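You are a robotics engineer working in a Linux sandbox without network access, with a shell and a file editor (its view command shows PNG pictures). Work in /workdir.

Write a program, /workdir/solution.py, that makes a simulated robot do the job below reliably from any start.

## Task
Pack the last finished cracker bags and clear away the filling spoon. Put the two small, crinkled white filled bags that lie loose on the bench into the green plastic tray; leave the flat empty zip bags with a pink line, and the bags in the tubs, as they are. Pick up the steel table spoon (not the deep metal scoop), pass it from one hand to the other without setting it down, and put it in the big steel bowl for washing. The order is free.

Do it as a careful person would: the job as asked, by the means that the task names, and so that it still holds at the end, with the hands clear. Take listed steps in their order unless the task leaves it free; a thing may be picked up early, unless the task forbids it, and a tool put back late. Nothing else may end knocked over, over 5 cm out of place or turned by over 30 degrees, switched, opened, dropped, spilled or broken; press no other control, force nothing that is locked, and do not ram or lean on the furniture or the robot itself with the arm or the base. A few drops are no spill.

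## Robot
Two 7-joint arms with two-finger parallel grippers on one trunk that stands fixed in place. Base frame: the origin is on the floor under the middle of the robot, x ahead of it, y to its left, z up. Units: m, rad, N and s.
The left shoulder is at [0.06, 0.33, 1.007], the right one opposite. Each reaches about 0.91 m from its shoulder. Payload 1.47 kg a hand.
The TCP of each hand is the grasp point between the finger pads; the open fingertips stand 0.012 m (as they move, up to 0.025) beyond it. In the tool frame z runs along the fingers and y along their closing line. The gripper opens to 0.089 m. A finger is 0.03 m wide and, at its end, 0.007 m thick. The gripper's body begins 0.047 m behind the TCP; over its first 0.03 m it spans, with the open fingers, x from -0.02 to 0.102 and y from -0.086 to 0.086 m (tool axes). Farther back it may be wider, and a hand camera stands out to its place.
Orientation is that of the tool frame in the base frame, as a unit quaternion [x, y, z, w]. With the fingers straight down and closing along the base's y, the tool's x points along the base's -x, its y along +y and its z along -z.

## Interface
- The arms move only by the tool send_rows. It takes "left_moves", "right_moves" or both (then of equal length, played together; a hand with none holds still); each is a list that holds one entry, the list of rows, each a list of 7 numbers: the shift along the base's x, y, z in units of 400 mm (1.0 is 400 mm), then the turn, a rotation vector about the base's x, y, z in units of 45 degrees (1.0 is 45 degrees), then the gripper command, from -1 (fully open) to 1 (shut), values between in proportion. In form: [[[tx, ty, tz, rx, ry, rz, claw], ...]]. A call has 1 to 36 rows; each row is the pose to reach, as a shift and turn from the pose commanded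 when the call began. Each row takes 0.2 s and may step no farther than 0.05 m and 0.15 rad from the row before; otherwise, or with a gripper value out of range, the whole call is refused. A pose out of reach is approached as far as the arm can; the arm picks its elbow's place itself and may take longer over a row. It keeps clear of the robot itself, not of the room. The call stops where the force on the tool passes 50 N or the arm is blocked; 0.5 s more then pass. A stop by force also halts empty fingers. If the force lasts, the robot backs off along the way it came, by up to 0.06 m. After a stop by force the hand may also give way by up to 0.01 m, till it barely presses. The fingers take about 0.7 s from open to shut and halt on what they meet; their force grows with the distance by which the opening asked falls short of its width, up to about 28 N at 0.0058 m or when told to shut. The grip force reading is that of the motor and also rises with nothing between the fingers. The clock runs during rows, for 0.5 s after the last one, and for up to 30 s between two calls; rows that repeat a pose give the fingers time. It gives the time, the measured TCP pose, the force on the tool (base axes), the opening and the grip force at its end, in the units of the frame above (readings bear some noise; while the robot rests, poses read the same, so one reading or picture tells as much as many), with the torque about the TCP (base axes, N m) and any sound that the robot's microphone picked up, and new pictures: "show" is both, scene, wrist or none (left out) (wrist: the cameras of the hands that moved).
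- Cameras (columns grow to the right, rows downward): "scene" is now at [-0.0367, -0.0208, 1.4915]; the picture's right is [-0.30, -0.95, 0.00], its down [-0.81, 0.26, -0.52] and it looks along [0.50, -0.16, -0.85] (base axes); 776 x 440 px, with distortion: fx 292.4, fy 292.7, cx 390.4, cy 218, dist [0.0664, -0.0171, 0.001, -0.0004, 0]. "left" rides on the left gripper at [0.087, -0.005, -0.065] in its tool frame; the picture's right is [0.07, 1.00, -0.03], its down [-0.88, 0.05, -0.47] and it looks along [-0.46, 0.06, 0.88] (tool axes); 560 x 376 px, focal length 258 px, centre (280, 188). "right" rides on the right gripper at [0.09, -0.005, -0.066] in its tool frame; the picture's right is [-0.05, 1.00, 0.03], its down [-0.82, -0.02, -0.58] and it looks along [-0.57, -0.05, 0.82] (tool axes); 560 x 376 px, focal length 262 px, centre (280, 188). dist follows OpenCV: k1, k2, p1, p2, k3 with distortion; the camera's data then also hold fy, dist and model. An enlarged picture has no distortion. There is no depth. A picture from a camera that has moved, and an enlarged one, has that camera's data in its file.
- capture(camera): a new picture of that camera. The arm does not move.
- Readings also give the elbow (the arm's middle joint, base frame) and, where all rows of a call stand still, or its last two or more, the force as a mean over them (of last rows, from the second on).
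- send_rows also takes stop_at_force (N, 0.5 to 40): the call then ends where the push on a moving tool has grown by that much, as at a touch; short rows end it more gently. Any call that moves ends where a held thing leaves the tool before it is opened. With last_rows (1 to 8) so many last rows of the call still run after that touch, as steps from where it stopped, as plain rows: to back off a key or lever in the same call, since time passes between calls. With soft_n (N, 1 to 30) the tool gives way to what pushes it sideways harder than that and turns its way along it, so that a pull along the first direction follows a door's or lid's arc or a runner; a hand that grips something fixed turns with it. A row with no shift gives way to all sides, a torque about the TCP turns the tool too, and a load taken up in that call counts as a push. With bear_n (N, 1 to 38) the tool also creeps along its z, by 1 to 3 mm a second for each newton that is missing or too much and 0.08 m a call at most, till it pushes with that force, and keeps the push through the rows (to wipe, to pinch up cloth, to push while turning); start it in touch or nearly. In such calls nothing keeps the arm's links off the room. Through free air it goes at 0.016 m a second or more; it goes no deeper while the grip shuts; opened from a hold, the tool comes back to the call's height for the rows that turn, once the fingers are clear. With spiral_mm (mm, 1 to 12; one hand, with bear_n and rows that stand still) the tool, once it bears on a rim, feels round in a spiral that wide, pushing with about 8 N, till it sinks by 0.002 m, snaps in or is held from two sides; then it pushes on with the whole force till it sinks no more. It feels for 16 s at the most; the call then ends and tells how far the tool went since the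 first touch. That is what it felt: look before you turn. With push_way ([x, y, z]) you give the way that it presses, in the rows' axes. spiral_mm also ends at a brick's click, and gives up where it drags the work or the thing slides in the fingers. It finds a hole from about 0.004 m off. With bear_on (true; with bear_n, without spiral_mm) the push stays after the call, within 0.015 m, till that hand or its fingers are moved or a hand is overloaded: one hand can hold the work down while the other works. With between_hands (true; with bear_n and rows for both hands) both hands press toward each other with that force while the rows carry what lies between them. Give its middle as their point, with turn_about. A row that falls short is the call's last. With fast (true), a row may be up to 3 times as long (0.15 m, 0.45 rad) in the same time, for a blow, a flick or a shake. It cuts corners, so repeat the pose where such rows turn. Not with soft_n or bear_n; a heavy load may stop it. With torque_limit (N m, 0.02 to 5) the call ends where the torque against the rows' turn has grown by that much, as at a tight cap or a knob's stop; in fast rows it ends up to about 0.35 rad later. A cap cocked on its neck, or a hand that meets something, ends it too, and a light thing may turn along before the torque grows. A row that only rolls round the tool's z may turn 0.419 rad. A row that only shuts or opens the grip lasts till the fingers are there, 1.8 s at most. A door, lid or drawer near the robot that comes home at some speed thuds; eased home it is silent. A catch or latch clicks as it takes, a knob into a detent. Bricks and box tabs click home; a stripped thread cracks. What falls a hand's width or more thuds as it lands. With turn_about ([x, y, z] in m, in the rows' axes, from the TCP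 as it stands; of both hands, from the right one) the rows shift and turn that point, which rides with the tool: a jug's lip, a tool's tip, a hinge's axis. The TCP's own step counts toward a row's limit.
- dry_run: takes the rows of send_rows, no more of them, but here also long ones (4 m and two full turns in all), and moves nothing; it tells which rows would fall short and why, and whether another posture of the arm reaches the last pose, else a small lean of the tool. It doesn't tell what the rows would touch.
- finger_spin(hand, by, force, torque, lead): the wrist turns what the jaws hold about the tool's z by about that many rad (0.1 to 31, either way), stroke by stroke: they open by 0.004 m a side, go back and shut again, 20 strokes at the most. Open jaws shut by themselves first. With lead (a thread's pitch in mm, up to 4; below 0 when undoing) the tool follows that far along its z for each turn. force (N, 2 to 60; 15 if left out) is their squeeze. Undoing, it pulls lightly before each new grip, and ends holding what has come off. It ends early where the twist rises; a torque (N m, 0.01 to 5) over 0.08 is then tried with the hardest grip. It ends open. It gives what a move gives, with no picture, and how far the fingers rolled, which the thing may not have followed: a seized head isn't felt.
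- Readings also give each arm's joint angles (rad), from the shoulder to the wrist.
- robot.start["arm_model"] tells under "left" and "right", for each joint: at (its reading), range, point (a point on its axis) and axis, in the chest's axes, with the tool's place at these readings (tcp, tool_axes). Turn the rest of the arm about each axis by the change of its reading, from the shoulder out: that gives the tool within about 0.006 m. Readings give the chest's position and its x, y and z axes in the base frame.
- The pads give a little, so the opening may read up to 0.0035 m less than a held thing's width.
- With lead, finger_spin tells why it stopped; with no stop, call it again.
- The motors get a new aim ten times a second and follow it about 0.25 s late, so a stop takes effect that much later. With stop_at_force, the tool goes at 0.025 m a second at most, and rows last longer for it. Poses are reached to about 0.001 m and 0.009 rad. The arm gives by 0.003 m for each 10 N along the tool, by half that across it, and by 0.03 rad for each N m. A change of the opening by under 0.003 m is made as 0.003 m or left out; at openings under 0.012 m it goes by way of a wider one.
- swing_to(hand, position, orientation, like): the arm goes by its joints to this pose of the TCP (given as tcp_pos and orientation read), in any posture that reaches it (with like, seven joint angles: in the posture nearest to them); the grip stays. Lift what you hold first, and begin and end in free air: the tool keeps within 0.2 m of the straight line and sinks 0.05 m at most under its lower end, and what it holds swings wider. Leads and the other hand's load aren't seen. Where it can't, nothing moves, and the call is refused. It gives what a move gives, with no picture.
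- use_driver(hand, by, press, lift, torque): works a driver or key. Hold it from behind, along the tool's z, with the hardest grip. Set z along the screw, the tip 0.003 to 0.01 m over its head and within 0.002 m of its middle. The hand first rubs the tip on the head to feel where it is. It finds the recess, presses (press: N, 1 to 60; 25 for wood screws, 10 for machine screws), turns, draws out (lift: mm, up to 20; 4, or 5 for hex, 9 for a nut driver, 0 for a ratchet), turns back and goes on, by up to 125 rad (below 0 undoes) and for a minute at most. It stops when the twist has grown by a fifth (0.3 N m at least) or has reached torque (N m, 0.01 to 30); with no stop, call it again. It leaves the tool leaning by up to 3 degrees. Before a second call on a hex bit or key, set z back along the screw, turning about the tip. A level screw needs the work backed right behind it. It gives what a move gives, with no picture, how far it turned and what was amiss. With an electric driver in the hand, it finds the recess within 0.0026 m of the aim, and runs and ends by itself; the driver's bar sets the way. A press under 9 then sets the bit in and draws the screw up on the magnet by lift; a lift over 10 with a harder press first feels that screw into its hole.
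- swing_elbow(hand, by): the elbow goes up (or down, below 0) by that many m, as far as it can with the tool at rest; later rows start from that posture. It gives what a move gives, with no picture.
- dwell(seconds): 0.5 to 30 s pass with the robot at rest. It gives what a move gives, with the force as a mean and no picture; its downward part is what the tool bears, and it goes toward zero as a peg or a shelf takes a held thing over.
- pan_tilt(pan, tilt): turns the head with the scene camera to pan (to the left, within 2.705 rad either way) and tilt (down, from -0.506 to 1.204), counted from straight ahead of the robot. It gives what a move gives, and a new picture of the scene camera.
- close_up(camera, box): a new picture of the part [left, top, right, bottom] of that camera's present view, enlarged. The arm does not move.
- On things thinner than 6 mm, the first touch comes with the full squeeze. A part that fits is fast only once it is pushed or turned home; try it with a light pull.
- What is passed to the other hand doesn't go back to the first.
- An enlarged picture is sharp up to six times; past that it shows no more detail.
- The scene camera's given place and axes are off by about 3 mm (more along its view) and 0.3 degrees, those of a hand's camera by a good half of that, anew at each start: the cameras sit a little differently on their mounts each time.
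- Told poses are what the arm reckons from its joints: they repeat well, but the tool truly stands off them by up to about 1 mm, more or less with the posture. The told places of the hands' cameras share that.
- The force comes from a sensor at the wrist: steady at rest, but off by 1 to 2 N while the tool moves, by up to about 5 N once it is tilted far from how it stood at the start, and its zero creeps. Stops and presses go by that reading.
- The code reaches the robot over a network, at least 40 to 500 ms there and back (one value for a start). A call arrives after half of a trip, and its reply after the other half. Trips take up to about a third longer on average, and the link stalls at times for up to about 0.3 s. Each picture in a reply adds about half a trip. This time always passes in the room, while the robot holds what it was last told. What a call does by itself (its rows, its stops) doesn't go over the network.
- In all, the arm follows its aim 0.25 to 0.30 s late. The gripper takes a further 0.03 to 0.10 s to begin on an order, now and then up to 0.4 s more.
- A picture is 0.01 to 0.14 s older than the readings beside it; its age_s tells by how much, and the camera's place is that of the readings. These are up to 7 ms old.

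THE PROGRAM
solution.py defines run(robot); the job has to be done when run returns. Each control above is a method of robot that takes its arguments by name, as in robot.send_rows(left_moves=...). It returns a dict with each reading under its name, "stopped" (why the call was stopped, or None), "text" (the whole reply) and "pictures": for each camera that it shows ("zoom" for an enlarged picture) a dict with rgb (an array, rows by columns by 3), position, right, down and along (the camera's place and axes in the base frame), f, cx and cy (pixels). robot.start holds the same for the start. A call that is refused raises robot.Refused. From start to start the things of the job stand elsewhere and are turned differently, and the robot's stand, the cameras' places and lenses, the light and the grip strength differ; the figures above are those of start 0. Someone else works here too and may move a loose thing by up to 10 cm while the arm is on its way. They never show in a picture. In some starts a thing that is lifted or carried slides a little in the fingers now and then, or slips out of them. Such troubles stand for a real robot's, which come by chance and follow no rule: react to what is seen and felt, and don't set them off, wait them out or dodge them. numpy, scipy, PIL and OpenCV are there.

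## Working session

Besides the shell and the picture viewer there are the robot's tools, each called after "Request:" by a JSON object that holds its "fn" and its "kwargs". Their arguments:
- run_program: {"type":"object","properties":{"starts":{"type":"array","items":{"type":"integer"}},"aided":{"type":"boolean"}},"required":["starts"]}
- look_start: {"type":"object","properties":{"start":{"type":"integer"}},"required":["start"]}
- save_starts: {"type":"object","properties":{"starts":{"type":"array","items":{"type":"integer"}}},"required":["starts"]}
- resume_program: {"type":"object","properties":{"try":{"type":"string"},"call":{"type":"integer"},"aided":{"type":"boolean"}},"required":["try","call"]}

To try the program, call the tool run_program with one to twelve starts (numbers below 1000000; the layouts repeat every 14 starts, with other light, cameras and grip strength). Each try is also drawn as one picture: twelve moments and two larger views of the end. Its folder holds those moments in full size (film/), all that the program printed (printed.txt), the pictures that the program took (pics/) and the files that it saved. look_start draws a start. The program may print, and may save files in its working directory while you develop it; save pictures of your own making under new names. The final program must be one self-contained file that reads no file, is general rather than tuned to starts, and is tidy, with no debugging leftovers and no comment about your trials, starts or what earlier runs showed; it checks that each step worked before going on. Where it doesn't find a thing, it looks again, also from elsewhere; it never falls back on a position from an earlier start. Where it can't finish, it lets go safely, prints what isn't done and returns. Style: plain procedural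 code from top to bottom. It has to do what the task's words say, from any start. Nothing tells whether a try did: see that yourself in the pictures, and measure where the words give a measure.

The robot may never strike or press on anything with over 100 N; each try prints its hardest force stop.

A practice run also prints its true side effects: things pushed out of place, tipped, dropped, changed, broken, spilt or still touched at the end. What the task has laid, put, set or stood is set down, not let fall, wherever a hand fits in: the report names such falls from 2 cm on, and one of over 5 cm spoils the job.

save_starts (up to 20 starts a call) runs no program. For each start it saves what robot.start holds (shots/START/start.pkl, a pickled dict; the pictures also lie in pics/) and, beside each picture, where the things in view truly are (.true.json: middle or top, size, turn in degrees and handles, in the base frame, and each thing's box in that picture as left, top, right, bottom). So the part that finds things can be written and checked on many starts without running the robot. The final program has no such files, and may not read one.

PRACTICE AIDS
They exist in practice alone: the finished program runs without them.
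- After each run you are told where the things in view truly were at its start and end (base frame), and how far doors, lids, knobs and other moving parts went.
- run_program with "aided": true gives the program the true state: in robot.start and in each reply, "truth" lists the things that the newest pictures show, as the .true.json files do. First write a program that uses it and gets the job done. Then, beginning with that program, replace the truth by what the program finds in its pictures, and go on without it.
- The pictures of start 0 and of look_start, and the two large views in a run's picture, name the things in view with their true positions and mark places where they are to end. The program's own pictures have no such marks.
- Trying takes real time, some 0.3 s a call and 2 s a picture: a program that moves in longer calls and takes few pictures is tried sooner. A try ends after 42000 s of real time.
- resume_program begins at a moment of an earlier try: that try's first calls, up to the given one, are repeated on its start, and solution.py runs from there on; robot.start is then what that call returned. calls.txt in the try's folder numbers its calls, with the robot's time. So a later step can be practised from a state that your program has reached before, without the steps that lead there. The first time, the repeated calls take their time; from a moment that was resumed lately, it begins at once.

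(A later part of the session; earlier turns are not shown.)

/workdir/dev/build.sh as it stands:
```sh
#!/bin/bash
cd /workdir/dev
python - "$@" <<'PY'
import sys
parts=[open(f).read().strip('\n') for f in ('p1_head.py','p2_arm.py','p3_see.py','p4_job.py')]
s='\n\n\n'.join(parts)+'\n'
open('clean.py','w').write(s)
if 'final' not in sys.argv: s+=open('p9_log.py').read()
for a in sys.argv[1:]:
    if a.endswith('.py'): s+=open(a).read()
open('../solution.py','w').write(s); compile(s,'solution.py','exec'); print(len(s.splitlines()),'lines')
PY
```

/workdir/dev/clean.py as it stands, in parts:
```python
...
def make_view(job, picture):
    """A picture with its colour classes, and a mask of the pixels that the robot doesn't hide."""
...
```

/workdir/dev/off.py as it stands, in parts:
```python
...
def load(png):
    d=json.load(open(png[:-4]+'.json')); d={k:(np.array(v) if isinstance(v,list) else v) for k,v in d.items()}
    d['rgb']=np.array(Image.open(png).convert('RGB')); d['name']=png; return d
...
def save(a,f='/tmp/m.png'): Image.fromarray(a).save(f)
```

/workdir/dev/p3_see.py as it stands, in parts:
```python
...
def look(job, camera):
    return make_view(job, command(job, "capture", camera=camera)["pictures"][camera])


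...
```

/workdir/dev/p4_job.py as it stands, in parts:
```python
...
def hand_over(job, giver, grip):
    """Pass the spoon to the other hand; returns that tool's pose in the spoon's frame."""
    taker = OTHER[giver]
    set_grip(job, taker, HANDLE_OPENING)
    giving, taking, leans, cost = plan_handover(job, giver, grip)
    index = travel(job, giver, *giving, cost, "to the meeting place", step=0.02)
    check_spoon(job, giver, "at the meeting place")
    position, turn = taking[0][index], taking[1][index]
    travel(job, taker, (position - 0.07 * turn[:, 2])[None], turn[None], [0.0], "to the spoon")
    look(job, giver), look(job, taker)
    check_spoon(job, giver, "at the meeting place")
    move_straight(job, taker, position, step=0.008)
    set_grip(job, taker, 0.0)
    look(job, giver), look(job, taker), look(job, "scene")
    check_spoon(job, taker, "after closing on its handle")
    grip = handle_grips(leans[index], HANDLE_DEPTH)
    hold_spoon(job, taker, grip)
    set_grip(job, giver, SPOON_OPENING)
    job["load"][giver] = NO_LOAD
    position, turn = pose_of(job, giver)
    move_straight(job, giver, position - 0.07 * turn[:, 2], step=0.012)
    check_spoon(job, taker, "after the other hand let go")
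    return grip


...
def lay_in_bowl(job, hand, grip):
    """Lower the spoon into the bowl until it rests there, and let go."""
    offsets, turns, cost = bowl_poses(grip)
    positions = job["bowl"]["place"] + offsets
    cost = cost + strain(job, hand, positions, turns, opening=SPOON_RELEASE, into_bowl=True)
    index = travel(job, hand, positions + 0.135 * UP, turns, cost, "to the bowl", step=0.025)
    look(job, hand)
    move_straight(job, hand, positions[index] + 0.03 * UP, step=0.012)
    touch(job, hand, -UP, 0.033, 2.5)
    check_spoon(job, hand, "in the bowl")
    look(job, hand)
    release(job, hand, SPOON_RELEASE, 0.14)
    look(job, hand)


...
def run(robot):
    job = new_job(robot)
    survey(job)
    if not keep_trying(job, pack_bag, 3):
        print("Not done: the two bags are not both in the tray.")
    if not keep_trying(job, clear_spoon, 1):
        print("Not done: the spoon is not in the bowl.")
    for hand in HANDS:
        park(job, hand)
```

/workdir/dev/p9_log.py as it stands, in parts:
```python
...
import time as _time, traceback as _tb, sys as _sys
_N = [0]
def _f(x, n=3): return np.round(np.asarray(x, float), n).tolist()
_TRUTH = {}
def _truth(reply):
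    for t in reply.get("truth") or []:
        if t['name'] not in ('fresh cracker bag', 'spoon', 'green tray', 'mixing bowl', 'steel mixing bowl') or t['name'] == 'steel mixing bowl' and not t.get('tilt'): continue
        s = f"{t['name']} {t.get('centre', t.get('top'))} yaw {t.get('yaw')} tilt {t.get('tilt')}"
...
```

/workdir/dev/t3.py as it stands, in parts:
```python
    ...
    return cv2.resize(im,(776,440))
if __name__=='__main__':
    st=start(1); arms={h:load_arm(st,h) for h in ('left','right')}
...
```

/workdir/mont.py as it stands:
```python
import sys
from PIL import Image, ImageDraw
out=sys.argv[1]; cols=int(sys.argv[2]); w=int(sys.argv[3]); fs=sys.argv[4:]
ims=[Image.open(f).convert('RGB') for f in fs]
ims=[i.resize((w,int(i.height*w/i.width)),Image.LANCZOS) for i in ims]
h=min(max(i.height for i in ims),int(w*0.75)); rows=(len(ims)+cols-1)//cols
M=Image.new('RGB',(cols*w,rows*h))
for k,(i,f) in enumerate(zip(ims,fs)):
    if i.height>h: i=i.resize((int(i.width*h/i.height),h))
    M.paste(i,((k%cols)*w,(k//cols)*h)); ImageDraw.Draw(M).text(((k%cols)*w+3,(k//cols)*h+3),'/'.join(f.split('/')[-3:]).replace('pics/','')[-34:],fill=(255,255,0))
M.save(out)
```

```bash
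cd /workdir; cat > dev/brief.py <<'EOF'
import sys,re
for d in sys.argv[1:]:
    print('=====',d)
    last=''
    for l in open(d+'/printed.txt'):
        l=l.rstrip()
        m=re.match(r'\s+#(\d+) ',l)
        if m:
            last=m.group(1)
            if 'STOP' in l and 'changed by as much' not in l: print(l[:330])
            continue
        if 'TRUTH' in l or 'set_bench' in l: continue
        l=re.sub(r" \(\d+\.\ds\)","",l).replace("'",'').replace('held by: None, ','').replace('place: ','')
        print(last,l.strip()[:200])
EOF
python dev/brief.py runs/007_start0; grep -A1 "hand_over" runs/007_start0/printed.txt | cut -c1-200; ls runs/007_start0 | tr '\n' ' '; cd runs/007_start0/pics; python /workdir/mont.py /tmp/m.png 4 420 $(ls *.png | tail -n +9)
```

```text
===== runs/007_start0
 find_bowl: {[0.393, 0.16, 0.728], score: [0.383, 0.386]}
 find_tray: {[0.876, -0.17, 0.728], size: [0.333, 0.236], yaw: -0.017, score: [0.41, 0.395]}
 find_tubs: [{[0.684, 0.133, 0.728], radius: 0.143, rim: 0.225, score: [0.342, 0.306]}, {[0.999, 0.142, 0.728], radius: 0.143, rim: 0.265, score: [0.378, 0.28]}]
6 find_bowl: {[0.394, 0.16, 0.728], score: [0.429, 0.411]}
6 find_tray: {[0.889, -0.176, 0.728], size: [0.34, 0.241], yaw: -0.035, score: [0.466, 0.444]}
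6 find_tubs: [{[0.685, 0.133, 0.728], radius: 0.143, rim: 0.225, score: [0.322, 0.298]}, {[1.039, 0.148, 0.728], radius: 0.149, rim: 0.245, score: [0.367, 0.267]}]
6 find_bags: [([0.44, -0.043], 105, 0.84)]
6 find_bags: [([0.444, -0.047], 105, 0.89), ([0.545, -0.051], 0, 0.64)]
6 find_spoons: [([0.426, -0.178], 346, 0.65), ([0.281, 0.406], 88, 0.55), ([0.28, 0.366], 88, 0.55)]
6 find_spoons: [([0.415, -0.175], 158, 0.62)]
9 find_bags: [([0.439, -0.045], 105, 0.96), ([0.54, -0.052], 0, 0.92)]
12 find_bags: [([0.435, -0.038], 105, 0.95), ([0.537, -0.048], 0, 0.89), ([0.628, -0.048], 110, 0.61)]
14 find_bags: [([0.437, -0.04], 105, 0.93), ([0.536, -0.049], 0, 0.85)]
16 lowest_fingertip: 0.723
20 bag_in_view: 1.0
22 find_tray: {[0.889, -0.179, 0.723], size: [0.347, 0.246], yaw: -0.017, score: [0.362, 0.298]}
30 find_tray: {[0.892, -0.179, 0.723], size: [0.34, 0.241], yaw: -0.017, score: [0.478, 0.419]}
30 count_packed: (1, 317)
32 find_bags: [([0.541, -0.052], 0, 0.93)]
35 find_bags: [([0.541, -0.052], 0, 0.96)]
37 find_bags: [([0.541, -0.051], 0, 0.97)]
39 lowest_fingertip: 0.7229
43 bag_in_view: 1.0
45 find_tray: {[0.889, -0.179, 0.723], size: [0.34, 0.241], yaw: -0.035, score: [0.373, 0.293]}
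53 find_tray: {[0.889, -0.176, 0.723], size: [0.34, 0.241], yaw: -0.035, score: [0.478, 0.424]}
53 count_packed: (2, 650)
55 find_spoons: [([0.422, -0.178], 347, 0.91)]
58 find_spoons: [([0.422, -0.178], 348, 0.92), ([0.423, -0.179], 350, 0.77)]
60 find_spoons: [([0.424, -0.178], 346, 0.9)]
62 lowest_fingertip: 0.723
66 plan_handover: (1068, np.float64(1.29))
80 find_bowl: {[0.391, 0.163, 0.723], score: [0.375, 0.336]}
89 cpu 39.4
  #66 t=159.3 send_rows  [set_grip<hand_over<clear_spoon] L rows 2 p[0.3556, 0.5369, 1.1276] w0.0449 g0.0 F[-0.3, -0.3, 0.2] q7 0.086 room 1.21 gap 0.216
        TRUTH spoon [0.427, -0.178, 0.792] yaw -13.0 tilt 10
--
  #67 t=161.3 send_rows  [travel<hand_over<clear_spoon] R rows 4 p[0.4386, -0.185, 0.8195] w0.0074 g27.5 F[-0.4, 0.3, -0.7] q7 0.831 room 0.69 gap 0.098
        TRUTH spoon [0.435, -0.182, 0.802] yaw -29.0 tilt 10
  #68 t=169.0 send_rows  [travel<hand_over<clear_spoon] L rows 34 p[0.3513, -0.1337, 0.8615] w0.0449 g0.2 F[-0.7, 1.5, -0.5] q7 -1.768 room 0.90 gap 0.043
  #69 t=169.0 capture right [look<hand_over<clear_spoon]
  #70 t=169.0 capture left [look<hand_over<clear_spoon]
  #71 t=172.0 send_rows  [move_straight<hand_over<clear_spoon] L rows 9 p[0.3844, -0.152, 0.8027] w0.0449 g0.0 F[-0.5, 1.1, -0.5] q7 -1.639 room 1.05 gap 0.011
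  #72 t=173.4 send_rows  [set_grip<hand_over<clear_spoon] L rows 2 p[0.3842, -0.1519, 0.8027] w0.0121 g27.8 F[-0.4, 1.4, -0.5] q7 -1.639 room 1.05 gap -0.004
        TRUTH spoon [0.435, -0.182, 0.802] yaw -28.0 tilt 10
  #73 t=173.4 capture right [look<hand_over<clear_spoon]
  #74 t=173.4 capture left [look<hand_over<clear_spoon]
  #75 t=173.4 capture scene [look<hand_over<clear_spoon]
  #76 t=175.8 send_rows  [set_grip<hand_over<clear_spoon] R rows 2 p[0.4384, -0.1849, 0.8193] w0.0402 g0.1 F[-0.1, 0.0, -0.2] q7 0.831 room 0.69 gap -0.021
  #77 t=177.6 send_rows  [move_straight<hand_over<clear_spoon] R rows 6 p[0.4382, -0.1838, 0.8896] w0.0402 g0.1 F[-0.3, 0.1, 0.0] q7 1.004 room 0.76 gap 0.059
  #78 t=180.9 send_rows  [travel<park<clear_spoon] R rows 13 p[0.355, -0.5373, 1.1272] w0.0402 g0.0 F[-0.2, 0.6, 0.0] q7 0.963 room 1.24 gap 0.210
calls.txt film film.png pics printed.txt solution.py v000_left.pkl v000_right.pkl v000_scene.pkl v003_right.pkl v006_left.pkl v009_right.pkl v012_right.pkl v014_right.pkl v020_right.pkl v022_right.pkl v030_right.pkl v032_right.pkl v035_right.pkl v037_right.pkl v043_right.pkl v045_right.pkl v053_right.pkl v055_right.pkl v058_right.pkl v060_right.pkl v069_right.pkl v070_left.pkl v073_right.pkl v074_left.pkl v075_scene.pkl v080_left.pkl v082_left.pkl v085_left.pkl v088_left.pkl 
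```

View /tmp/m.png

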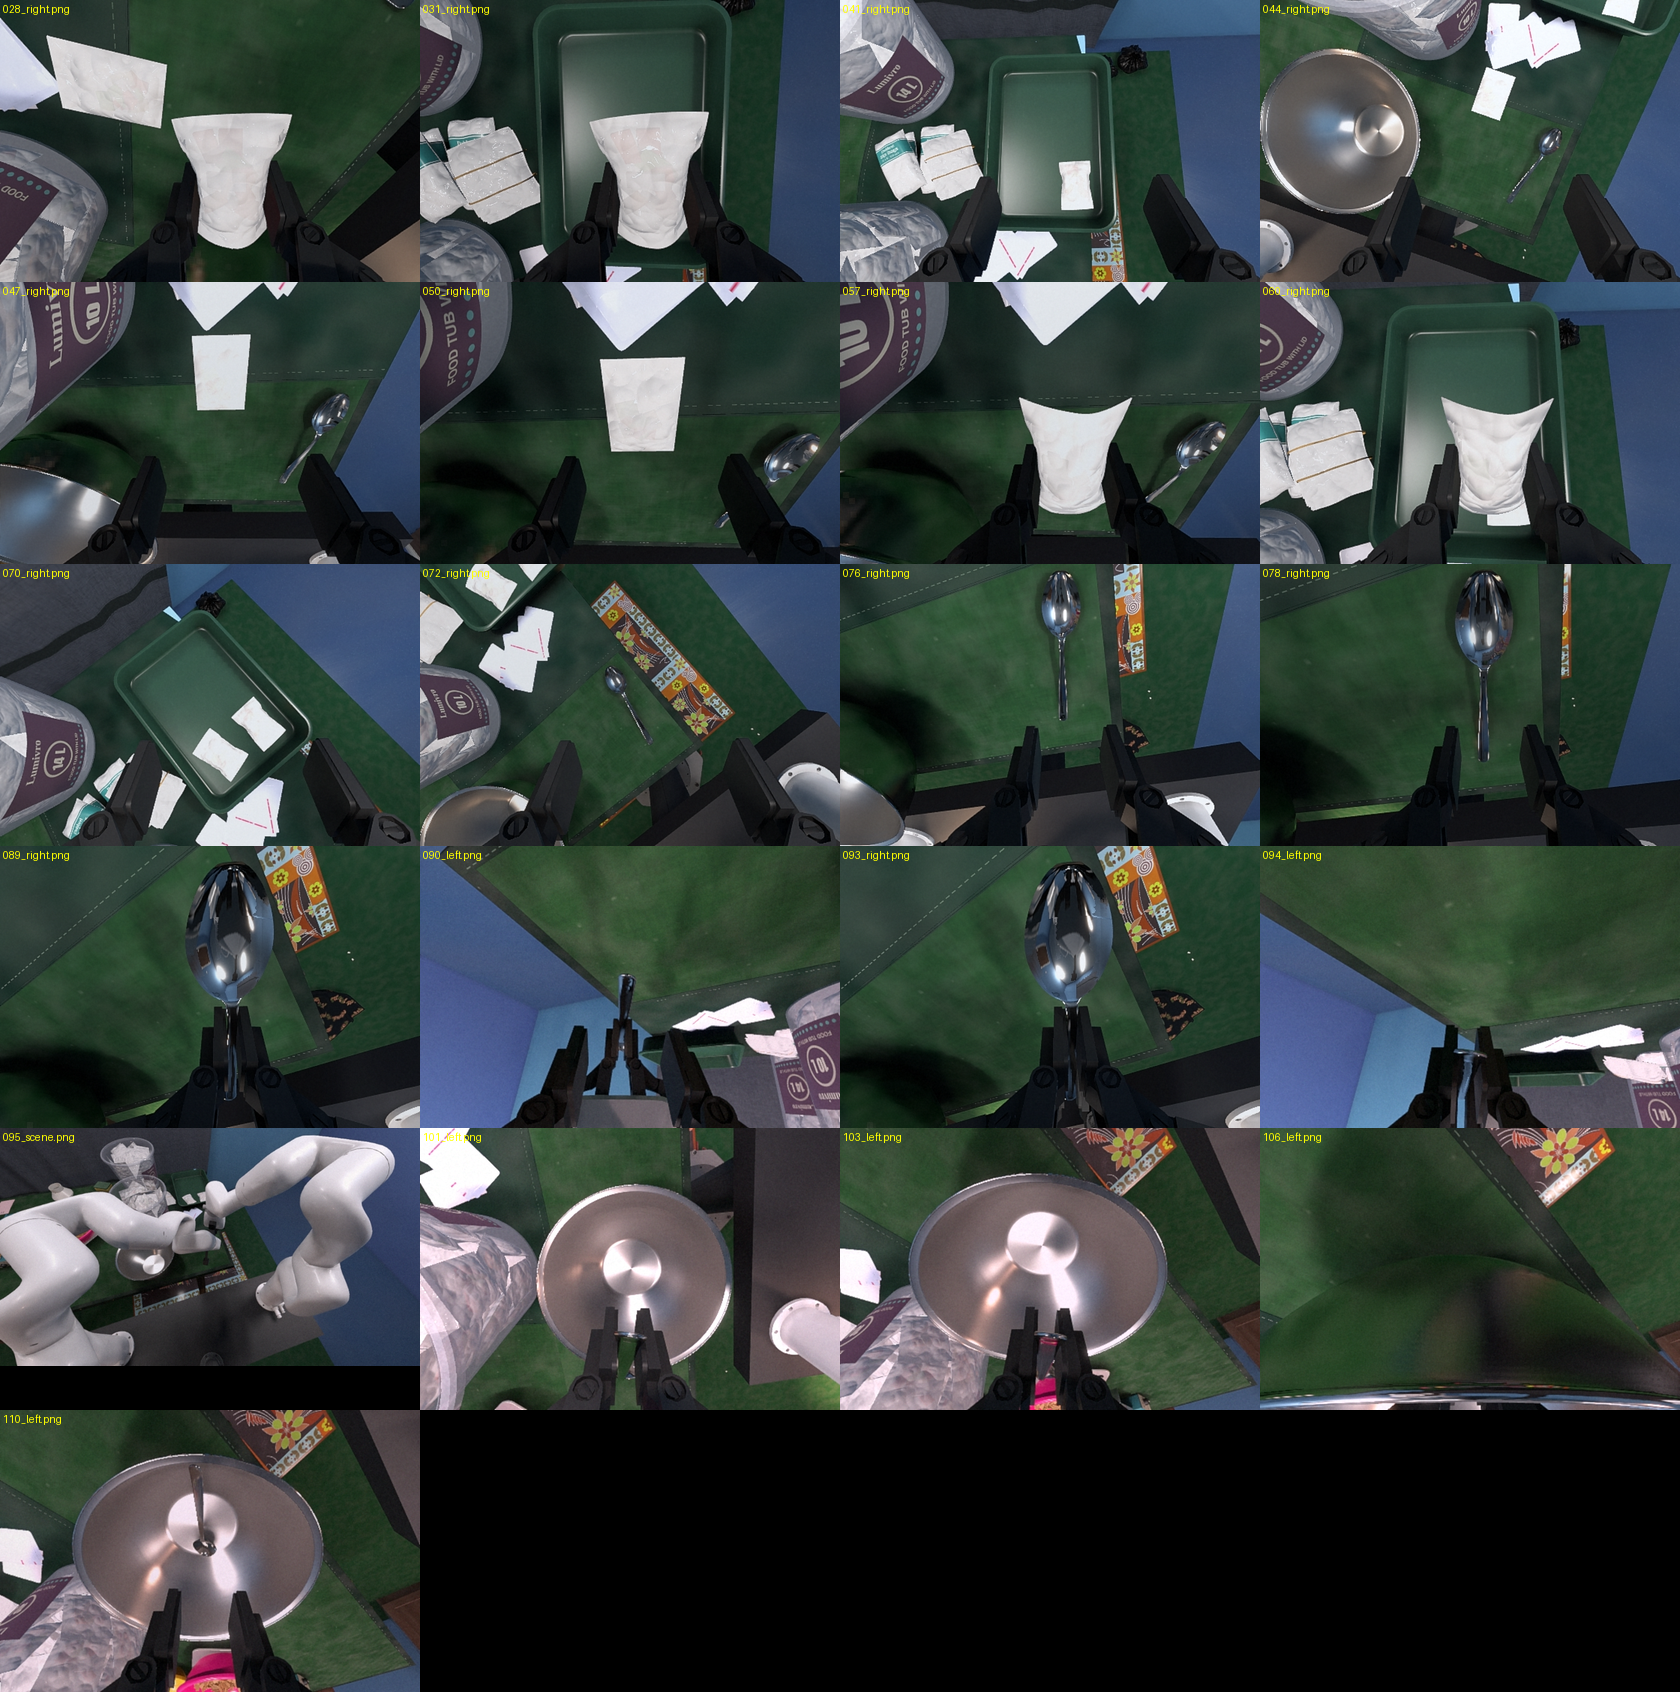

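```bash
cd /workdir/dev; python - <<'EOF'
s=open('p9_log.py').read()
s=s.replace("_N = [0]\n","""_N = [0]
import builtins as _bi
def print(*a):
    with open('log.txt', 'a') as _h: _bi.print(*a, file=_h)
    if not str(a[0]).startswith(' '): _bi.print(f"#{_N[0]}", *a)
""")
open('p9_log.py','w').write(s)
s=open('brief.py').read().replace('printed.txt','log.txt'); open('brief.py','w').write(s)
s=open('p4_job.py').read().replace("pack_bag, 3)","pack_bag, 5)").replace("clear_spoon, 1)","clear_spoon, 3)").replace('''    look(job, giver), look(job, taker), look(job, "scene")\n''','').replace('''"in the bowl")\n    look(job, hand)\n''','''"in the bowl")\n''')
open('p4_job.py','w').write(s)
EOF
./build.sh; python mock.py 4 5 6 7 8 9 12 13 2>&1 | cut -c1-170 | grep -v "^  rows"
```

```text
1147 lines
/workdir/dev/mock.py:45: RuntimeWarning: invalid value encountered in arccos
  print('  bag',hand,'tray local',f(in_tray_frame(job['tray'],c)[:2]),'yaw',round(np.degrees(yaw-job['tray']['yaw'])),'lean',round(np.degrees(np.arccos(-R[2,2]))))
Traceback (most recent call last):
  File "/workdir/dev/mock.py", line 68, in <module>
    try: run(m)
         ~~~^^^
  File "<string>", line 1086, in run
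  File "<string>", line 1062, in keep_trying
  File "<string>", line 886, in pack_bag
  File "/workdir/dev/mock.py", line 45, in place_bag
    print('  bag',hand,'tray local',f(in_tray_frame(job['tray'],c)[:2]),'yaw',round(np.degrees(yaw-job['tray']['yaw'])),'lean',round(np.degrees(np.arccos(-R[2,2]))))
                                                                                                                               ~~~~~^^^^^^^^^^^^^^^^^^^^^^^^^^^^^^^^
ValueError: cannot convert float NaN to integer
start 4
  bag right tray local [-0.062, -0.048] yaw 0 lean 24
   !! unreachable right [0.816, -0.07, 0.845] [0.73, 1.39, -1.19, 0.69, 1.08, 1.07, 0.2]
   !! unreachable right [0.816, -0.07, 0.777] [0.72, 1.49, -1.16, 0.69, 1.11, 0.97, 0.21]
   !! unreachable right [0.816, -0.07, 0.775] [0.72, 1.49, -1.16, 0.69, 1.11, 0.96, 0.21]
   !! unreachable right [0.816, -0.07, 0.772] [0.72, 1.5, -1.16, 0.68, 1.11, 0.96, 0.21]
   !! unreachable right [0.816, -0.07, 0.769] [0.72, 1.5, -1.16, 0.68, 1.11, 0.96, 0.21]
   !! unreachable right [0.816, -0.07, 0.766] [0.71, 1.51, -1.16, 0.68, 1.12, 0.95, 0.21]
   !! unreachable right [0.816, -0.07, 0.764] [0.71, 1.51, -1.15, 0.67, 1.12, 0.95, 0.21]
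   !! unreachable right [0.816, -0.07, 0.761] [0.71, 1.52, -1.15, 0.67, 1.12, 0.95, 0.21]
   !! unreachable right [0.816, -0.07, 0.758] [0.71, 1.52, -1.15, 0.67, 1.12, 0.94, 0.22]
   !! unreachable right [0.816, -0.07, 0.755] [0.71, 1.53, -1.15, 0.66, 1.12, 0.94, 0.22]
   !! unreachable right [0.816, -0.07, 0.755] [0.71, 1.53, -1.15, 0.66, 1.12, 0.94, 0.22]
   !! unreachable right [0.816, -0.07, 0.755] [0.71, 1.53, -1.15, 0.66, 1.12, 0.94, 0.22]
   !! unreachable right [0.816, -0.07, 0.767] [0.72, 1.51, -1.16, 0.68, 1.12, 0.95, 0.21]
   !! unreachable right [0.816, -0.07, 0.778] [0.72, 1.49, -1.16, 0.69, 1.11, 0.97, 0.21]
   !! unreachable right [0.816, -0.07, 0.844] [0.73, 1.39, -1.19, 0.69, 1.08, 1.07, 0.2]
   !! unreachable right [0.816, -0.07, 0.855] [0.72, 1.38, -1.2, 0.68, 1.07, 1.08, 0.21]
  bag right tray local [-0.092, 0.048] yaw 0 lean 24
   !! unreachable right [0.816, -0.07, 0.855] [0.72, 1.38, -1.2, 0.68, 1.07, 1.08, 0.21]
   !! unreachable right [0.816, -0.07, 0.855] [0.72, 1.38, -1.2, 0.68, 1.07, 1.08, 0.21]
  handover right n 913 cost 1.42 at [0.419, -0.11, 0.822] h 0.099 lean 32 giver z [-0.0, -0.0, -1.0] taker z [0.46, -0.26, -0.85] 0.6s
  bowl left tool z [0.09, 0.15, -0.98] spoon centre h 0.06 ends [-0.049, -0.084, 0.086] [0.033, 0.057, 0.03] gap [0.02]
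start 5
  bag right tray local [-0.091, -0.048] yaw 0 lean 12
   !! unreachable right [0.833, -0.137, 1.036] [0.33, 0.92, -0.26, 0.68, 0.32, 1.04, -0.22]
  bag right tray local [-0.061, 0.047] yaw 30 lean 24
  handover right n 1073 cost 1.29 at [0.397, -0.136, 0.815] h 0.099 lean 32 giver z [-0.0, 0.0, -1.0] taker z [-0.18, -0.5, -0.85] 0.6s
  bowl left tool z [-0.03, -0.17, -0.98] spoon centre h 0.06 ends [0.017, 0.096, 0.086] [-0.011, -0.065, 0.03] gap [0.02]
start 6
  bag right tray local [-0.091, -0.048] yaw 0 lean 12
   !! unreachable right [0.816, -0.214, 0.832] [0.33, 1.2, -0.47, 0.67, 0.43, 1.13, 0.11]
   !! unreachable right [0.816, -0.214, 0.821] [0.33, 1.21, -0.47, 0.69, 0.43, 1.1, 0.11]
   !! unreachable right [0.816, -0.214, 0.742] [0.33, 1.33, -0.45, 0.69, 0.45, 0.98, 0.1]
   !! unreachable right [0.816, -0.214, 0.742] [0.33, 1.33, -0.45, 0.69, 0.45, 0.98, 0.1]
   !! unreachable right [0.816, -0.214, 0.742] [0.33, 1.33, -0.45, 0.69, 0.45, 0.98, 0.1]
   !! unreachable right [0.816, -0.214, 0.82] [0.33, 1.21, -0.47, 0.69, 0.43, 1.1, 0.11]
   !! unreachable right [0.816, -0.214, 0.831] [0.33, 1.2, -0.47, 0.68, 0.43, 1.12, 0.11]
   !! unreachable right [0.816, -0.214, 0.842] [0.32, 1.19, -0.47, 0.65, 0.42, 1.15, 0.11]
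  bag right tray local [-0.091, 0.048] yaw 0 lean 12
   !! unreachable right [0.816, -0.214, 0.842] [0.32, 1.19, -0.47, 0.65, 0.42, 1.15, 0.11]
   !! unreachable right [0.816, -0.214, 0.842] [0.32, 1.19, -0.47, 0.65, 0.42, 1.15, 0.11]
  handover right n 1412 cost 1.29 at [0.337, -0.145, 0.81] h 0.099 lean 32 giver z [-0.0, -0.0, -1.0] taker z [0.46, -0.26, -0.85] 0.6s
  bowl left tool z [0.09, 0.15, -0.98] spoon centre h 0.06 ends [-0.049, -0.084, 0.086] [0.033, 0.057, 0.03] gap [0.02]
start 7
  bag right tray local [-0.061, -0.048] yaw 0 lean 12
  bag right tray local [-0.061, 0.047] yaw 30 lean 24
  handover right n 1374 cost 1.38 at [0.45, -0.001, 0.81] h 0.099 lean 32 giver z [-0.0, 0.0, -1.0] taker z [-0.18, -0.5, -0.85] 0.5s
  bowl left tool z [0.03, -0.17, -0.98] spoon centre h 0.06 ends [-0.017, 0.096, 0.086] [0.011, -0.065, 0.03] gap [0.02]
start 8
   !! unreachable right [0.768, -0.374, 0.853] [0.22, 1.21, -0.88, 0.68, 0.81, 1.47, -2.73]
start 9
  bag right tray local [-0.061, -0.048] yaw 0 lean 12
  bag right tray local [-0.091, 0.048] yaw 0 lean 12
  handover right n 821 cost 1.36 at [0.409, -0.199, 0.811] h 0.099 lean 32 giver z [-0.0, -0.0, -1.0] taker z [0.46, -0.26, -0.85] 0.5s
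  bowl left tool z [0.13, 0.11, -0.98] spoon centre h 0.06 ends [-0.074, -0.062, 0.086] [0.05, 0.042, 0.03] gap [0.02]
start 12
  bag right tray local [-0.061, -0.048] yaw 0 lean 12
  bag right tray local [-0.091, 0.048] yaw 0 lean 12
  handover right n 827 cost 1.36 at [0.344, -0.149, 0.812] h 0.099 lean 32 giver z [-0.0, -0.0, -1.0] taker z [0.46, -0.26, -0.85] 0.5s
  bowl left tool z [0.03, 0.17, -0.98] spoon centre h 0.06 ends [-0.017, -0.096, 0.086] [0.011, 0.065, 0.03] gap [0.02]
start 13
  bag right tray local [-0.062, -0.048] yaw 0 lean 24
   !! unreachable right [0.896, -0.295, 0.77] [0.44, 1.68, -1.49, 0.67, 1.65, 0.81, -0.13]
   !! unreachable right [0.896, -0.295, 0.768] [0.44, 1.68, -1.49, 0.66, 1.65, 0.81, -0.13]
   !! unreachable right [0.896, -0.295, 0.765] [0.43, 1.69, -1.49, 0.66, 1.65, 0.8, -0.12]
   !! unreachable right [0.896, -0.295, 0.762] [0.43, 1.69, -1.49, 0.65, 1.65, 0.8, -0.12]
   !! unreachable right [0.896, -0.295, 0.759] [0.42, 1.7, -1.49, 0.64, 1.65, 0.8, -0.12]
   !! unreachable right [0.896, -0.295, 0.756] [0.42, 1.7, -1.49, 0.63, 1.65, 0.79, -0.11]
   !! unreachable right [0.896, -0.295, 0.754] [0.41, 1.71, -1.49, 0.62, 1.65, 0.79, -0.11]
   !! unreachable right [0.896, -0.295, 0.751] [0.41, 1.71, -1.49, 0.62, 1.65, 0.79, -0.1]
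   !! unreachable right [0.896, -0.295, 0.748] [0.4, 1.72, -1.49, 0.61, 1.65, 0.78, -0.1]
   !! unreachable right [0.896, -0.295, 0.745] [0.4, 1.72, -1.49, 0.6, 1.65, 0.78, -0.09]
   !! unreachable right [0.896, -0.295, 0.745] [0.4, 1.72, -1.49, 0.6, 1.65, 0.78, -0.09]
   !! unreachable right [0.896, -0.295, 0.745] [0.4, 1.72, -1.49, 0.6, 1.65, 0.78, -0.09]
   !! unreachable right [0.896, -0.295, 0.757] [0.42, 1.7, -1.49, 0.63, 1.65, 0.79, -0.11]
   !! unreachable right [0.896, -0.295, 0.768] [0.44, 1.68, -1.49, 0.66, 1.65, 0.81, -0.13]
   !! unreachable right [0.896, -0.295, 0.779] [0.45, 1.66, -1.49, 0.69, 1.65, 0.83, -0.14]
  bag right tray local [-0.062, 0.047] yaw 30 lean 36
  handover right n 1010 cost 1.38 at [0.513, 0.055, 0.813] h 0.099 lean 32 giver z [-0.0, 0.0, -1.0] taker z [-0.18, -0.5, -0.85] 0.4s
  bowl left tool z [0.13, -0.11, -0.98] spoon centre h 0.06 ends [-0.074, 0.062, 0.086] [0.05, -0.042, 0.03] gap [0.02]
```

Request:
{"fn": "run_program", "kwargs": {"starts": [1,2,3,6,8,13], "aided": true}}

```text
start 1: the program ran to its end; ended at 222 s after 86 calls; force stops 0; side effects: none; picture: runs/008_start1/film.png
truly, at the start (base frame, m): fresh cracker bag middle [0.568, 0.039, 0.726], turned 59.0 degrees; green tray top [0.89, -0.469, 0.72], turned -36.0 degrees; fresh cracker bag middle [0.615, -0.069, 0.726], turned 119.0 degrees; spoon middle [0.43, -0.023, 0.725], turned 146.0 degrees; mixing bowl top [0.718, 0.225, 0.72], turned -59.0 degrees; mixed cracker bag middle [0.809, -0.082, 0.896], turned 14.0 degrees; mixed cracker bag middle [0.773, -0.027, 0.869], turned -87.0 degrees
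truly, at the end (base frame, m): fresh cracker bag middle [0.853, -0.381, 0.728]; green tray top [0.893, -0.469, 0.72], turned -37.0 degrees; fresh cracker bag middle [0.793, -0.46, 0.729]; spoon middle [0.705, 0.248, 0.766], turned -60.0 degrees; mixing bowl top [0.72, 0.223, 0.72], turned -60.0 degrees
#86 cpu 39.7

start 2: the program ran to its end; ended at 211 s after 87 calls; force stops 0; side effects: none; picture: runs/008_start2/film.png
truly, at the start (base frame, m): fresh cracker bag middle [0.489, 0.04, 0.724], turned 5.0 degrees; green tray top [0.932, -0.165, 0.718], turned 0.0 degrees; fresh cracker bag middle [0.535, -0.133, 0.724], turned 37.0 degrees; spoon middle [0.362, -0.06, 0.723], turned -118.0 degrees; mixing bowl top [0.404, 0.254, 0.718], turned 177.0 degrees; mixed cracker bag middle [0.62, 0.187, 0.902], turned -110.0 degrees; mixed cracker bag middle [0.601, 0.12, 0.88], turned -76.0 degrees; mixed cracker bag middle [0.662, 0.186, 0.908], turned -171.0 degrees; mixed cracker bag middle [0.658, 0.128, 0.902], turned -90.0 degrees; steel mixing bowl middle [0.404, 0.254, 0.776], turned 177.0 degrees; mixed cracker bag middle [0.612, 0.18, 0.845], turned -123.0 degrees; mixed cracker bag middle [0.66, 0.096, 0.911], turned 154.0 degrees; mixed cracker bag middle [0.63, 0.156, 0.854], turned -79.0 degrees; mixed cracker bag middle [0.689, 0.231, 0.881], turned -167.0 degrees; mixed cracker bag middle [0.613, 0.107, 0.815], turned -83.0 degrees; mixed cracker bag middle [0.647, 0.059, 0.867], turned -40.0 degrees
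truly, at the end (base frame, m): fresh cracker bag middle [0.842, -0.214, 0.726]; green tray top [0.932, -0.165, 0.718], turned 0.0 degrees; fresh cracker bag middle [0.842, -0.119, 0.727]; spoon middle [0.425, 0.27, 0.762], turned -143.0 degrees; mixing bowl top [0.404, 0.253, 0.718], turned 177.0 degrees
truly, parts that move: kitchen scale tare button slides from 0 (shut) to 2 (open) mm: -0 at the start, -0 to -0 on the way, -0 at the end
#87 cpu 40.5

start 3: the program ran to its end; ended at 230 s after 93 calls; force stops 0; side effects: none; picture: runs/008_start3/film.png
truly, at the start (base frame, m): fresh cracker bag middle [0.364, -0.172, 0.737], turned 52.0 degrees; green tray top [0.933, -0.309, 0.731], turned -177.0 degrees; fresh cracker bag middle [0.483, -0.198, 0.737], turned 85.0 degrees; spoon middle [0.352, -0.273, 0.736], turned 9.0 degrees; mixing bowl top [0.347, 0.083, 0.731], turned 99.0 degrees; mixed cracker bag middle [0.536, 0.056, 0.915], turned -115.0 degrees; mixed cracker bag middle [0.511, -0.009, 0.893], turned -81.0 degrees; mixed cracker bag middle [0.568, -0.038, 0.924], turned 150.0 degrees; mixed cracker bag middle [0.569, -0.006, 0.915], turned -95.0 degrees; mixed cracker bag middle [0.578, 0.051, 0.921], turned -176.0 degrees; mixed cracker bag middle [0.543, 0.024, 0.867], turned -83.0 degrees; mixed cracker bag middle [0.579, -0.001, 0.896], turned 148.0 degrees; mixed cracker bag middle [0.527, 0.05, 0.858], turned -128.0 degrees; mixed cracker bag middle [0.552, -0.074, 0.88], turned -45.0 degrees; mixed cracker bag middle [0.618, -0.031, 0.914], turned -1.0 degrees; mixed cracker bag middle [0.598, -0.026, 0.875], turned -117.0 degrees
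truly, at the end (base frame, m): fresh cracker bag middle [0.865, -0.261, 0.74]; green tray top [0.933, -0.309, 0.731], turned -177.0 degrees; fresh cracker bag middle [0.852, -0.363, 0.74]; spoon middle [0.351, 0.106, 0.775], turned -102.0 degrees; mixing bowl top [0.347, 0.083, 0.731], turned 99.0 degrees
truly, parts that move: kitchen scale tare button slides from 0 (shut) to 2 (open) mm: -0 at the start, -0 to -0 on the way, -0 at the end
#60 Trying again: the spoon is not where it seemed to be.
#93 cpu 45.8

start 6: the program ran to its end; ended at 222 s after 90 calls; force stops 0; side effects: none; picture: runs/008_start6/film.png
truly, at the start (base frame, m): fresh cracker bag middle [0.417, -0.203, 0.721], turned 17.0 degrees; green tray top [0.907, -0.269, 0.715], turned 176.0 degrees; fresh cracker bag middle [0.53, -0.255, 0.721], turned -90.0 degrees; spoon middle [0.33, -0.133, 0.72], turned -91.0 degrees; mixing bowl top [0.426, 0.15, 0.715], turned -7.0 degrees; mixed cracker bag middle [0.591, 0.055, 0.877], turned -83.0 degrees; mixed cracker bag middle [0.618, 0.12, 0.9], turned -117.0 degrees; mixed cracker bag middle [0.647, 0.024, 0.909], turned 147.0 degrees; mixed cracker bag middle [0.649, 0.056, 0.899], turned -97.0 degrees; mixed cracker bag middle [0.66, 0.113, 0.905], turned -178.0 degrees; steel mixing bowl middle [0.426, 0.15, 0.774], turned -7.0 degrees; mixed cracker bag middle [0.624, 0.088, 0.851], turned -85.0 degrees; mixed cracker bag middle [0.609, 0.114, 0.842], turned -130.0 degrees; mixed cracker bag middle [0.659, 0.061, 0.88], turned 145.0 degrees; mixed cracker bag middle [0.629, -0.011, 0.864], turned -47.0 degrees; mixed cracker bag middle [0.601, 0.041, 0.812], turned -90.0 degrees
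truly, at the end (base frame, m): fresh cracker bag middle [0.823, -0.22, 0.724]; green tray top [0.907, -0.269, 0.715], turned 176.0 degrees; fresh cracker bag middle [0.815, -0.307, 0.724]; spoon middle [0.411, 0.128, 0.76], turned 51.0 degrees; mixing bowl top [0.426, 0.151, 0.715], turned -7.0 degrees
#33 Trying again: the right hand has no clear way to the bag.
#90 cpu 41.6

start 8: the program ran to its end; ended at 395 s after 132 calls; force stops 0; side effects: none; picture: runs/008_start8/film.png
truly, at the start (base frame, m): fresh cracker bag middle [0.446, 0.128, 0.735], turned 64.0 degrees; green tray top [0.799, -0.337, 0.729], turned -40.0 degrees; fresh cracker bag middle [0.514, -0.15, 0.735], turned 143.0 degrees; spoon middle [0.354, 0.008, 0.734], turned 117.0 degrees; mixing bowl top [0.65, 0.266, 0.729], turned -42.0 degrees; mixed cracker bag middle [0.766, -0.032, 0.905], turned 20.0 degrees; mixed cracker bag middle [0.723, 0.018, 0.878], turned -80.0 degrees; empty zip bag middle [0.66, -0.168, 0.725], its own corners [[0.627, -0.214, 0.726], [0.688, -0.217, 0.726], [0.693, -0.125, 0.726], [0.632, -0.122, 0.725]], 100% lying open; empty zip bag middle [0.665, -0.151, 0.727], its own corners [[0.641, -0.203, 0.726], [0.703, -0.193, 0.727], [0.689, -0.102, 0.727], [0.628, -0.112, 0.725]], 100% lying open; mixed cracker bag middle [0.727, 0.094, 0.89], turned -116.0 degrees; mixed cracker bag middle [0.777, -0.05, 0.865], turned 158.0 degrees
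truly, at the end (base frame, m): fresh cracker bag middle [0.753, -0.355, 0.737]; green tray top [0.799, -0.337, 0.729], turned -40.0 degrees; fresh cracker bag middle [0.759, -0.243, 0.737]; spoon middle [0.354, 0.008, 0.734], turned 117.0 degrees; mixing bowl top [0.65, 0.266, 0.729], turned -42.0 degrees
#39 Trying again: the bag is not where it seemed to be.
#53 Trying again: the bag is not where it seemed to be.
#67 Trying again: the bag is not where it seemed to be.
#98 Trying again: the left hand has no clear way to the spoon.
#118 Trying again: the spoon does not keep still.
#131 Trying again: the spoon is not where it seemed to be.
#131 Not done: the spoon is not in the bowl.
#132 cpu 71.1

start 13: the program ran to its end; ended at 224 s after 89 calls; force stops 0; side effects: none; picture: runs/008_start13/film.png
truly, at the start (base frame, m): fresh cracker bag middle [0.656, 0.099, 0.723], turned -76.0 degrees; green tray top [0.928, -0.372, 0.717], turned 142.0 degrees; fresh cracker bag middle [0.719, 0.001, 0.723], turned 43.0 degrees; spoon middle [0.51, 0.068, 0.722], turned -46.0 degrees
truly, at the end (base frame, m): fresh cracker bag middle [0.854, -0.386, 0.725]; green tray top [0.928, -0.372, 0.717], turned 142.0 degrees; fresh cracker bag middle [0.914, -0.308, 0.726]; spoon middle [0.787, 0.313, 0.763], turned -40.0 degrees
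#89 cpu 39.8
```

```bash
cd /workdir; python dev/brief.py runs/008_start8 | cut -c1-170; python dev/brief.py runs/008_start3 runs/008_start6 | grep "=====\|find_spoons\|find_bags\|Trying\|tubs"
```

```text
===== runs/008_start8
 find_bowl: {[0.643, 0.267, 0.728], score: [0.388, 0.403]}
 find_tray: {[0.793, -0.327, 0.728], size: [0.347, 0.246], yaw: 2.461, score: [0.427, 0.404]}
 find_tubs: [{[0.796, 0.045, 0.728], radius: 0.133, rim: 0.245, score: [0.35, 0.312]}, {[1.054, -0.165, 0.728], radius: 0.143, rim: 0.265, score: [0.417, 0.303]}]
6 find_bowl: {[0.649, 0.267, 0.724], score: [0.423, 0.458]}
6 find_tray: {[0.802, -0.339, 0.724], size: [0.347, 0.246], yaw: 2.443, score: [0.496, 0.495]}
6 find_tubs: [{[0.802, 0.045, 0.724], radius: 0.133, rim: 0.245, score: [0.358, 0.345]}, {[1.105, -0.174, 0.724], radius: 0.149, rim: 0.245, score: [0.417, 0.288]}]
6 find_bags: [([0.506, -0.148], 55, 0.94), ([0.439, 0.131], 155, 0.92)]
6 find_bags: [([0.938, 0.279], 150, 0.64), ([0.519, -0.148], 55, 0.6)]
6 find_spoons: [([0.346, 0.009], 115, 0.56)]
6 find_spoons: []
9 find_bags: [([0.448, 0.123], 155, 0.97)]
12 find_bags: [([0.448, 0.132], 155, 0.98)]
14 find_bags: [([0.448, 0.132], 155, 0.99)]
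16 lowest_fingertip: 0.725
20 bag_in_view: 1.0
22 find_tray: {[0.805, -0.339, 0.725], size: [0.347, 0.246], yaw: 2.461, score: [0.422, 0.375]}
30 find_tray: {[0.802, -0.339, 0.725], size: [0.347, 0.246], yaw: 2.443, score: [0.488, 0.439]}
30 count_packed: (1, 317)
33 find_bags: [([0.514, -0.15], 55, 0.95)]
37 find_bags: [([0.517, -0.153], 55, 0.97)]
39 find_bags: []
39 Trying again: the bag is not where it seemed to be.
42 find_bags: [([0.766, -0.346], 150, 0.64)]
44 find_bags: []
47 find_bags: [([0.512, -0.15], 55, 0.96)]
51 find_bags: [([0.517, -0.153], 55, 0.97)]
53 find_bags: []
53 Trying again: the bag is not where it seemed to be.
56 find_bags: [([0.765, -0.348], 150, 0.67)]
58 find_bags: []
61 find_bags: [([0.511, -0.149], 55, 0.94)]
65 find_bags: [([0.518, -0.152], 55, 0.97)]
67 find_bags: []
67 Trying again: the bag is not where it seemed to be.
70 find_bags: [([0.764, -0.35], 150, 0.68)]
73 find_bags: [([0.512, -0.145], 55, 0.7)]
76 find_bags: [([0.512, -0.146], 55, 0.62)]
78 find_bags: [([0.512, -0.148], 55, 0.71)]
80 lowest_fingertip: 0.7248
84 bag_in_view: 1.0
86 find_tray: {[0.796, -0.339, 0.725], size: [0.347, 0.246], yaw: 2.443, score: [0.387, 0.318]}
94 find_tray: {[0.796, -0.339, 0.725], size: [0.347, 0.246], yaw: 2.443, score: [0.491, 0.386]}
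94 count_packed: (2, 617)
97 find_spoons: [([0.502, 0.277], 228, 0.51), ([0.354, 0.006], 116, 0.51)]
98 Trying again: the left hand has no clear way to the spoon.
100 find_spoons: [([0.358, 0.005], 122, 0.63), ([0.685, 0.493], 50, 0.6), ([0.685, 0.493], 410, 0.6)]
104 find_spoons: [([0.378, -0.069], 320, 0.59), ([0.379, -0.071], 320, 0.58), ([0.37, -0.016], 295, 0.5)]
106 find_spoons: [([0.351, 0.008], 116, 0.66)]
108 find_spoons: [([0.341, -0.036], 322, 0.58), ([0.342, -0.037], 322, 0.57)]
110 find_spoons: [([0.368, 0.105], 229, 0.65), ([0.369, 0.106], 230, 0.65), ([0.355, 0.002], 116, 0.53)]
112 find_spoons: [([0.341, -0.037], 322, 0.57), ([0.344, -0.039], 322, 0.56)]
114 find_spoons: [([0.369, 0.106], 229, 0.66), ([0.417, 0.16], 408, 0.66), ([0.355, 0.002], 116, 0.53)]
116 find_spoons: [([0.34, -0.035], 322, 0.57), ([0.343, -0.038], 322, 0.56)]
118 find_spoons: [([0.368, 0.104], 229, 0.65), ([0.415, 0.157], 408, 0.65), ([0.355, 0.002], 116, 0.55)]
118 Trying again: the spoon does not keep still.
121 find_spoons: []
123 find_spoons: [([0.352, 0.003], 114, 0.54)]
127 find_spoons: [([0.34, -0.036], 322, 0.56), ([0.347, -0.042], 322, 0.56)]
129 find_spoons: [([0.368, 0.105], 229, 0.65), ([0.368, 0.105], 230, 0.64)]
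131 find_spoons: []
131 Trying again: the spoon is not where it seemed to be.
131 Not done: the spoon is not in the bowl.
132 cpu 71.1
===== runs/008_start3
 find_tubs: [{[0.61, -0.005, 0.728], radius: 0.137, rim: 0.245, score: [0.342, 0.288]}, {[0.967, -0.005, 0.728], radius: 0.149, rim: 0.265, score: [0.306, 0.268]}]
6 find_tubs: [{[0.999, -0.008, 0.732], radius: 0.149, rim: 0.245, score: [0.329, 0.341]}, {[0.63, -0.002, 0.732], radius: 0.143, rim: 0.225, score: [0.384, 0.32]}]
6 find_bags: [([0.364, -0.18], 140, 0.92), ([0.482, -0.205], 175, 0.85), ([0.99, 0.337], 85, 0.78)]
6 find_bags: [([0.364, -0.171], 140, 0.96), ([0.478, -0.196], 175, 0.79)]
6 find_spoons: [([0.354, -0.279], 6, 0.87)]
6 find_spoons: [([0.344, -0.276], 180, 0.61), ([0.375, -0.219], 316, 0.51)]
9 find_bags: [([0.364, -0.174], 140, 0.96), ([0.481, -0.199], 175, 0.89)]
12 find_bags: [([0.479, -0.198], 175, 0.98), ([0.364, -0.172], 140, 0.96)]
14 find_bags: [([0.362, -0.17], 140, 0.94), ([0.477, -0.198], 175, 0.88)]
32 find_bags: [([0.479, -0.196], 175, 0.87)]
35 find_bags: [([0.479, -0.196], 175, 0.93)]
37 find_bags: [([0.479, -0.196], 175, 0.93)]
55 find_spoons: [([0.352, -0.271], 10, 0.93)]
58 find_spoons: [([0.349, -0.272], 8, 0.93), ([0.355, -0.351], 355, 0.57), ([0.355, -0.35], 355, 0.56)]
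60 find_spoons: []
60 Trying again: the spoon is not where it seemed to be.
63 find_spoons: [([0.376, -0.318], 8, 0.7)]
66 find_spoons: [([0.374, -0.319], 6, 0.81), ([0.365, -0.358], 350, 0.51)]
68 find_spoons: [([0.374, -0.319], 6, 0.79)]
===== runs/008_start6
 find_tubs: [{[0.705, 0.059, 0.716], radius: 0.137, rim: 0.225, score: [0.295, 0.29]}, {[1.08, 0.032, 0.716], radius: 0.149, rim: 0.235, score: [0.301, 0.26]}]
6 find_tubs: [{[0.681, 0.059, 0.716], radius: 0.133, rim: 0.245, score: [0.28, 0.28]}, {[1.083, 0.032, 0.716], radius: 0.149, rim: 0.235, score: [0.3, 0.265]}]
6 find_bags: [([0.413, -0.202], 110, 0.91)]
6 find_bags: [([0.532, -0.248], 0, 0.96), ([0.418, -0.197], 105, 0.93)]
6 find_spoons: [([0.328, -0.134], 270, 0.59), ([0.325, 0.349], 84, 0.57), ([0.327, 0.375], 84, 0.56)]
6 find_spoons: [([0.333, -0.13], 268, 0.92)]
9 find_bags: [([0.532, -0.256], 0, 0.97), ([0.42, -0.202], 105, 0.94)]
12 find_bags: [([0.532, -0.256], 0, 0.98), ([0.42, -0.204], 105, 0.97)]
14 find_bags: [([0.532, -0.257], 0, 0.98), ([0.42, -0.204], 105, 0.97)]
32 find_bags: [([0.836, -0.082], 95, 0.95), ([0.418, -0.204], 105, 0.95), ([0.819, -0.313], 175, 0.93)]
33 Trying again: the right hand has no clear way to the bag.
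35 find_bags: []
37 find_bags: [([0.419, -0.207], 105, 0.79)]
40 find_bags: [([0.419, -0.203], 105, 0.96)]
42 find_bags: [([0.419, -0.205], 105, 0.96)]
60 find_spoons: [([0.329, -0.132], 268, 0.93), ([0.367, -0.279], 175, 0.67), ([0.395, -0.282], 176, 0.6)]
63 find_spoons: [([0.331, -0.134], 270, 0.93)]
65 find_spoons: [([0.331, -0.132], 268, 0.92)]
```

```bash
cd /workdir/dev; cat > vw.py <<'EOF'
import sys,glob,pickle,numpy as np,cv2
from PIL import Image
exec(open('/workdir/dev/clean.py').read())
def loadv(f):
    d=pickle.load(open(f,'rb')); job=d['job']; return job,make_view(job,d['picture']),d
def fn(spec):
    r,n=spec.split(':'); return glob.glob(f'/workdir/runs/{r}/v{int(n):03d}_*.pkl')[0]
if __name__=='__main__':
    out=[]; plain='-p' in sys.argv; run=None
    for a in sys.argv[1:]:
        if a=='-p': continue
        if not a.isdigit(): run=a; continue
        job,v,d=loadv(fn(f'{run}:{a}'))
        im=v['rgb'] if plain else np.hstack([v['rgb'],(np.dstack([v['pink'],v['green'],v['white']])*255*(0.3+0.7*v['seen'][...,None])).astype(np.uint8)])
        im=cv2.resize(im,(560 if plain else 840,376 if plain else 282),interpolation=cv2.INTER_AREA).copy(); cv2.putText(im,f'{run}:{a}',(4,14),0,0.45,(255,255,0)); out.append(im)
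    c=3 if plain else 2
    while len(out)%c: out.append(out[0]*0)
    Image.fromarray(np.vstack([np.hstack(out[i:i+c]) for i in range(0,len(out),c)])).save('/tmp/m.png')
EOF
python vw.py 008_start8 39 76 97 104 106 110 008_start6 32 008_start3 60 63 68
```

```text
(no output)
```

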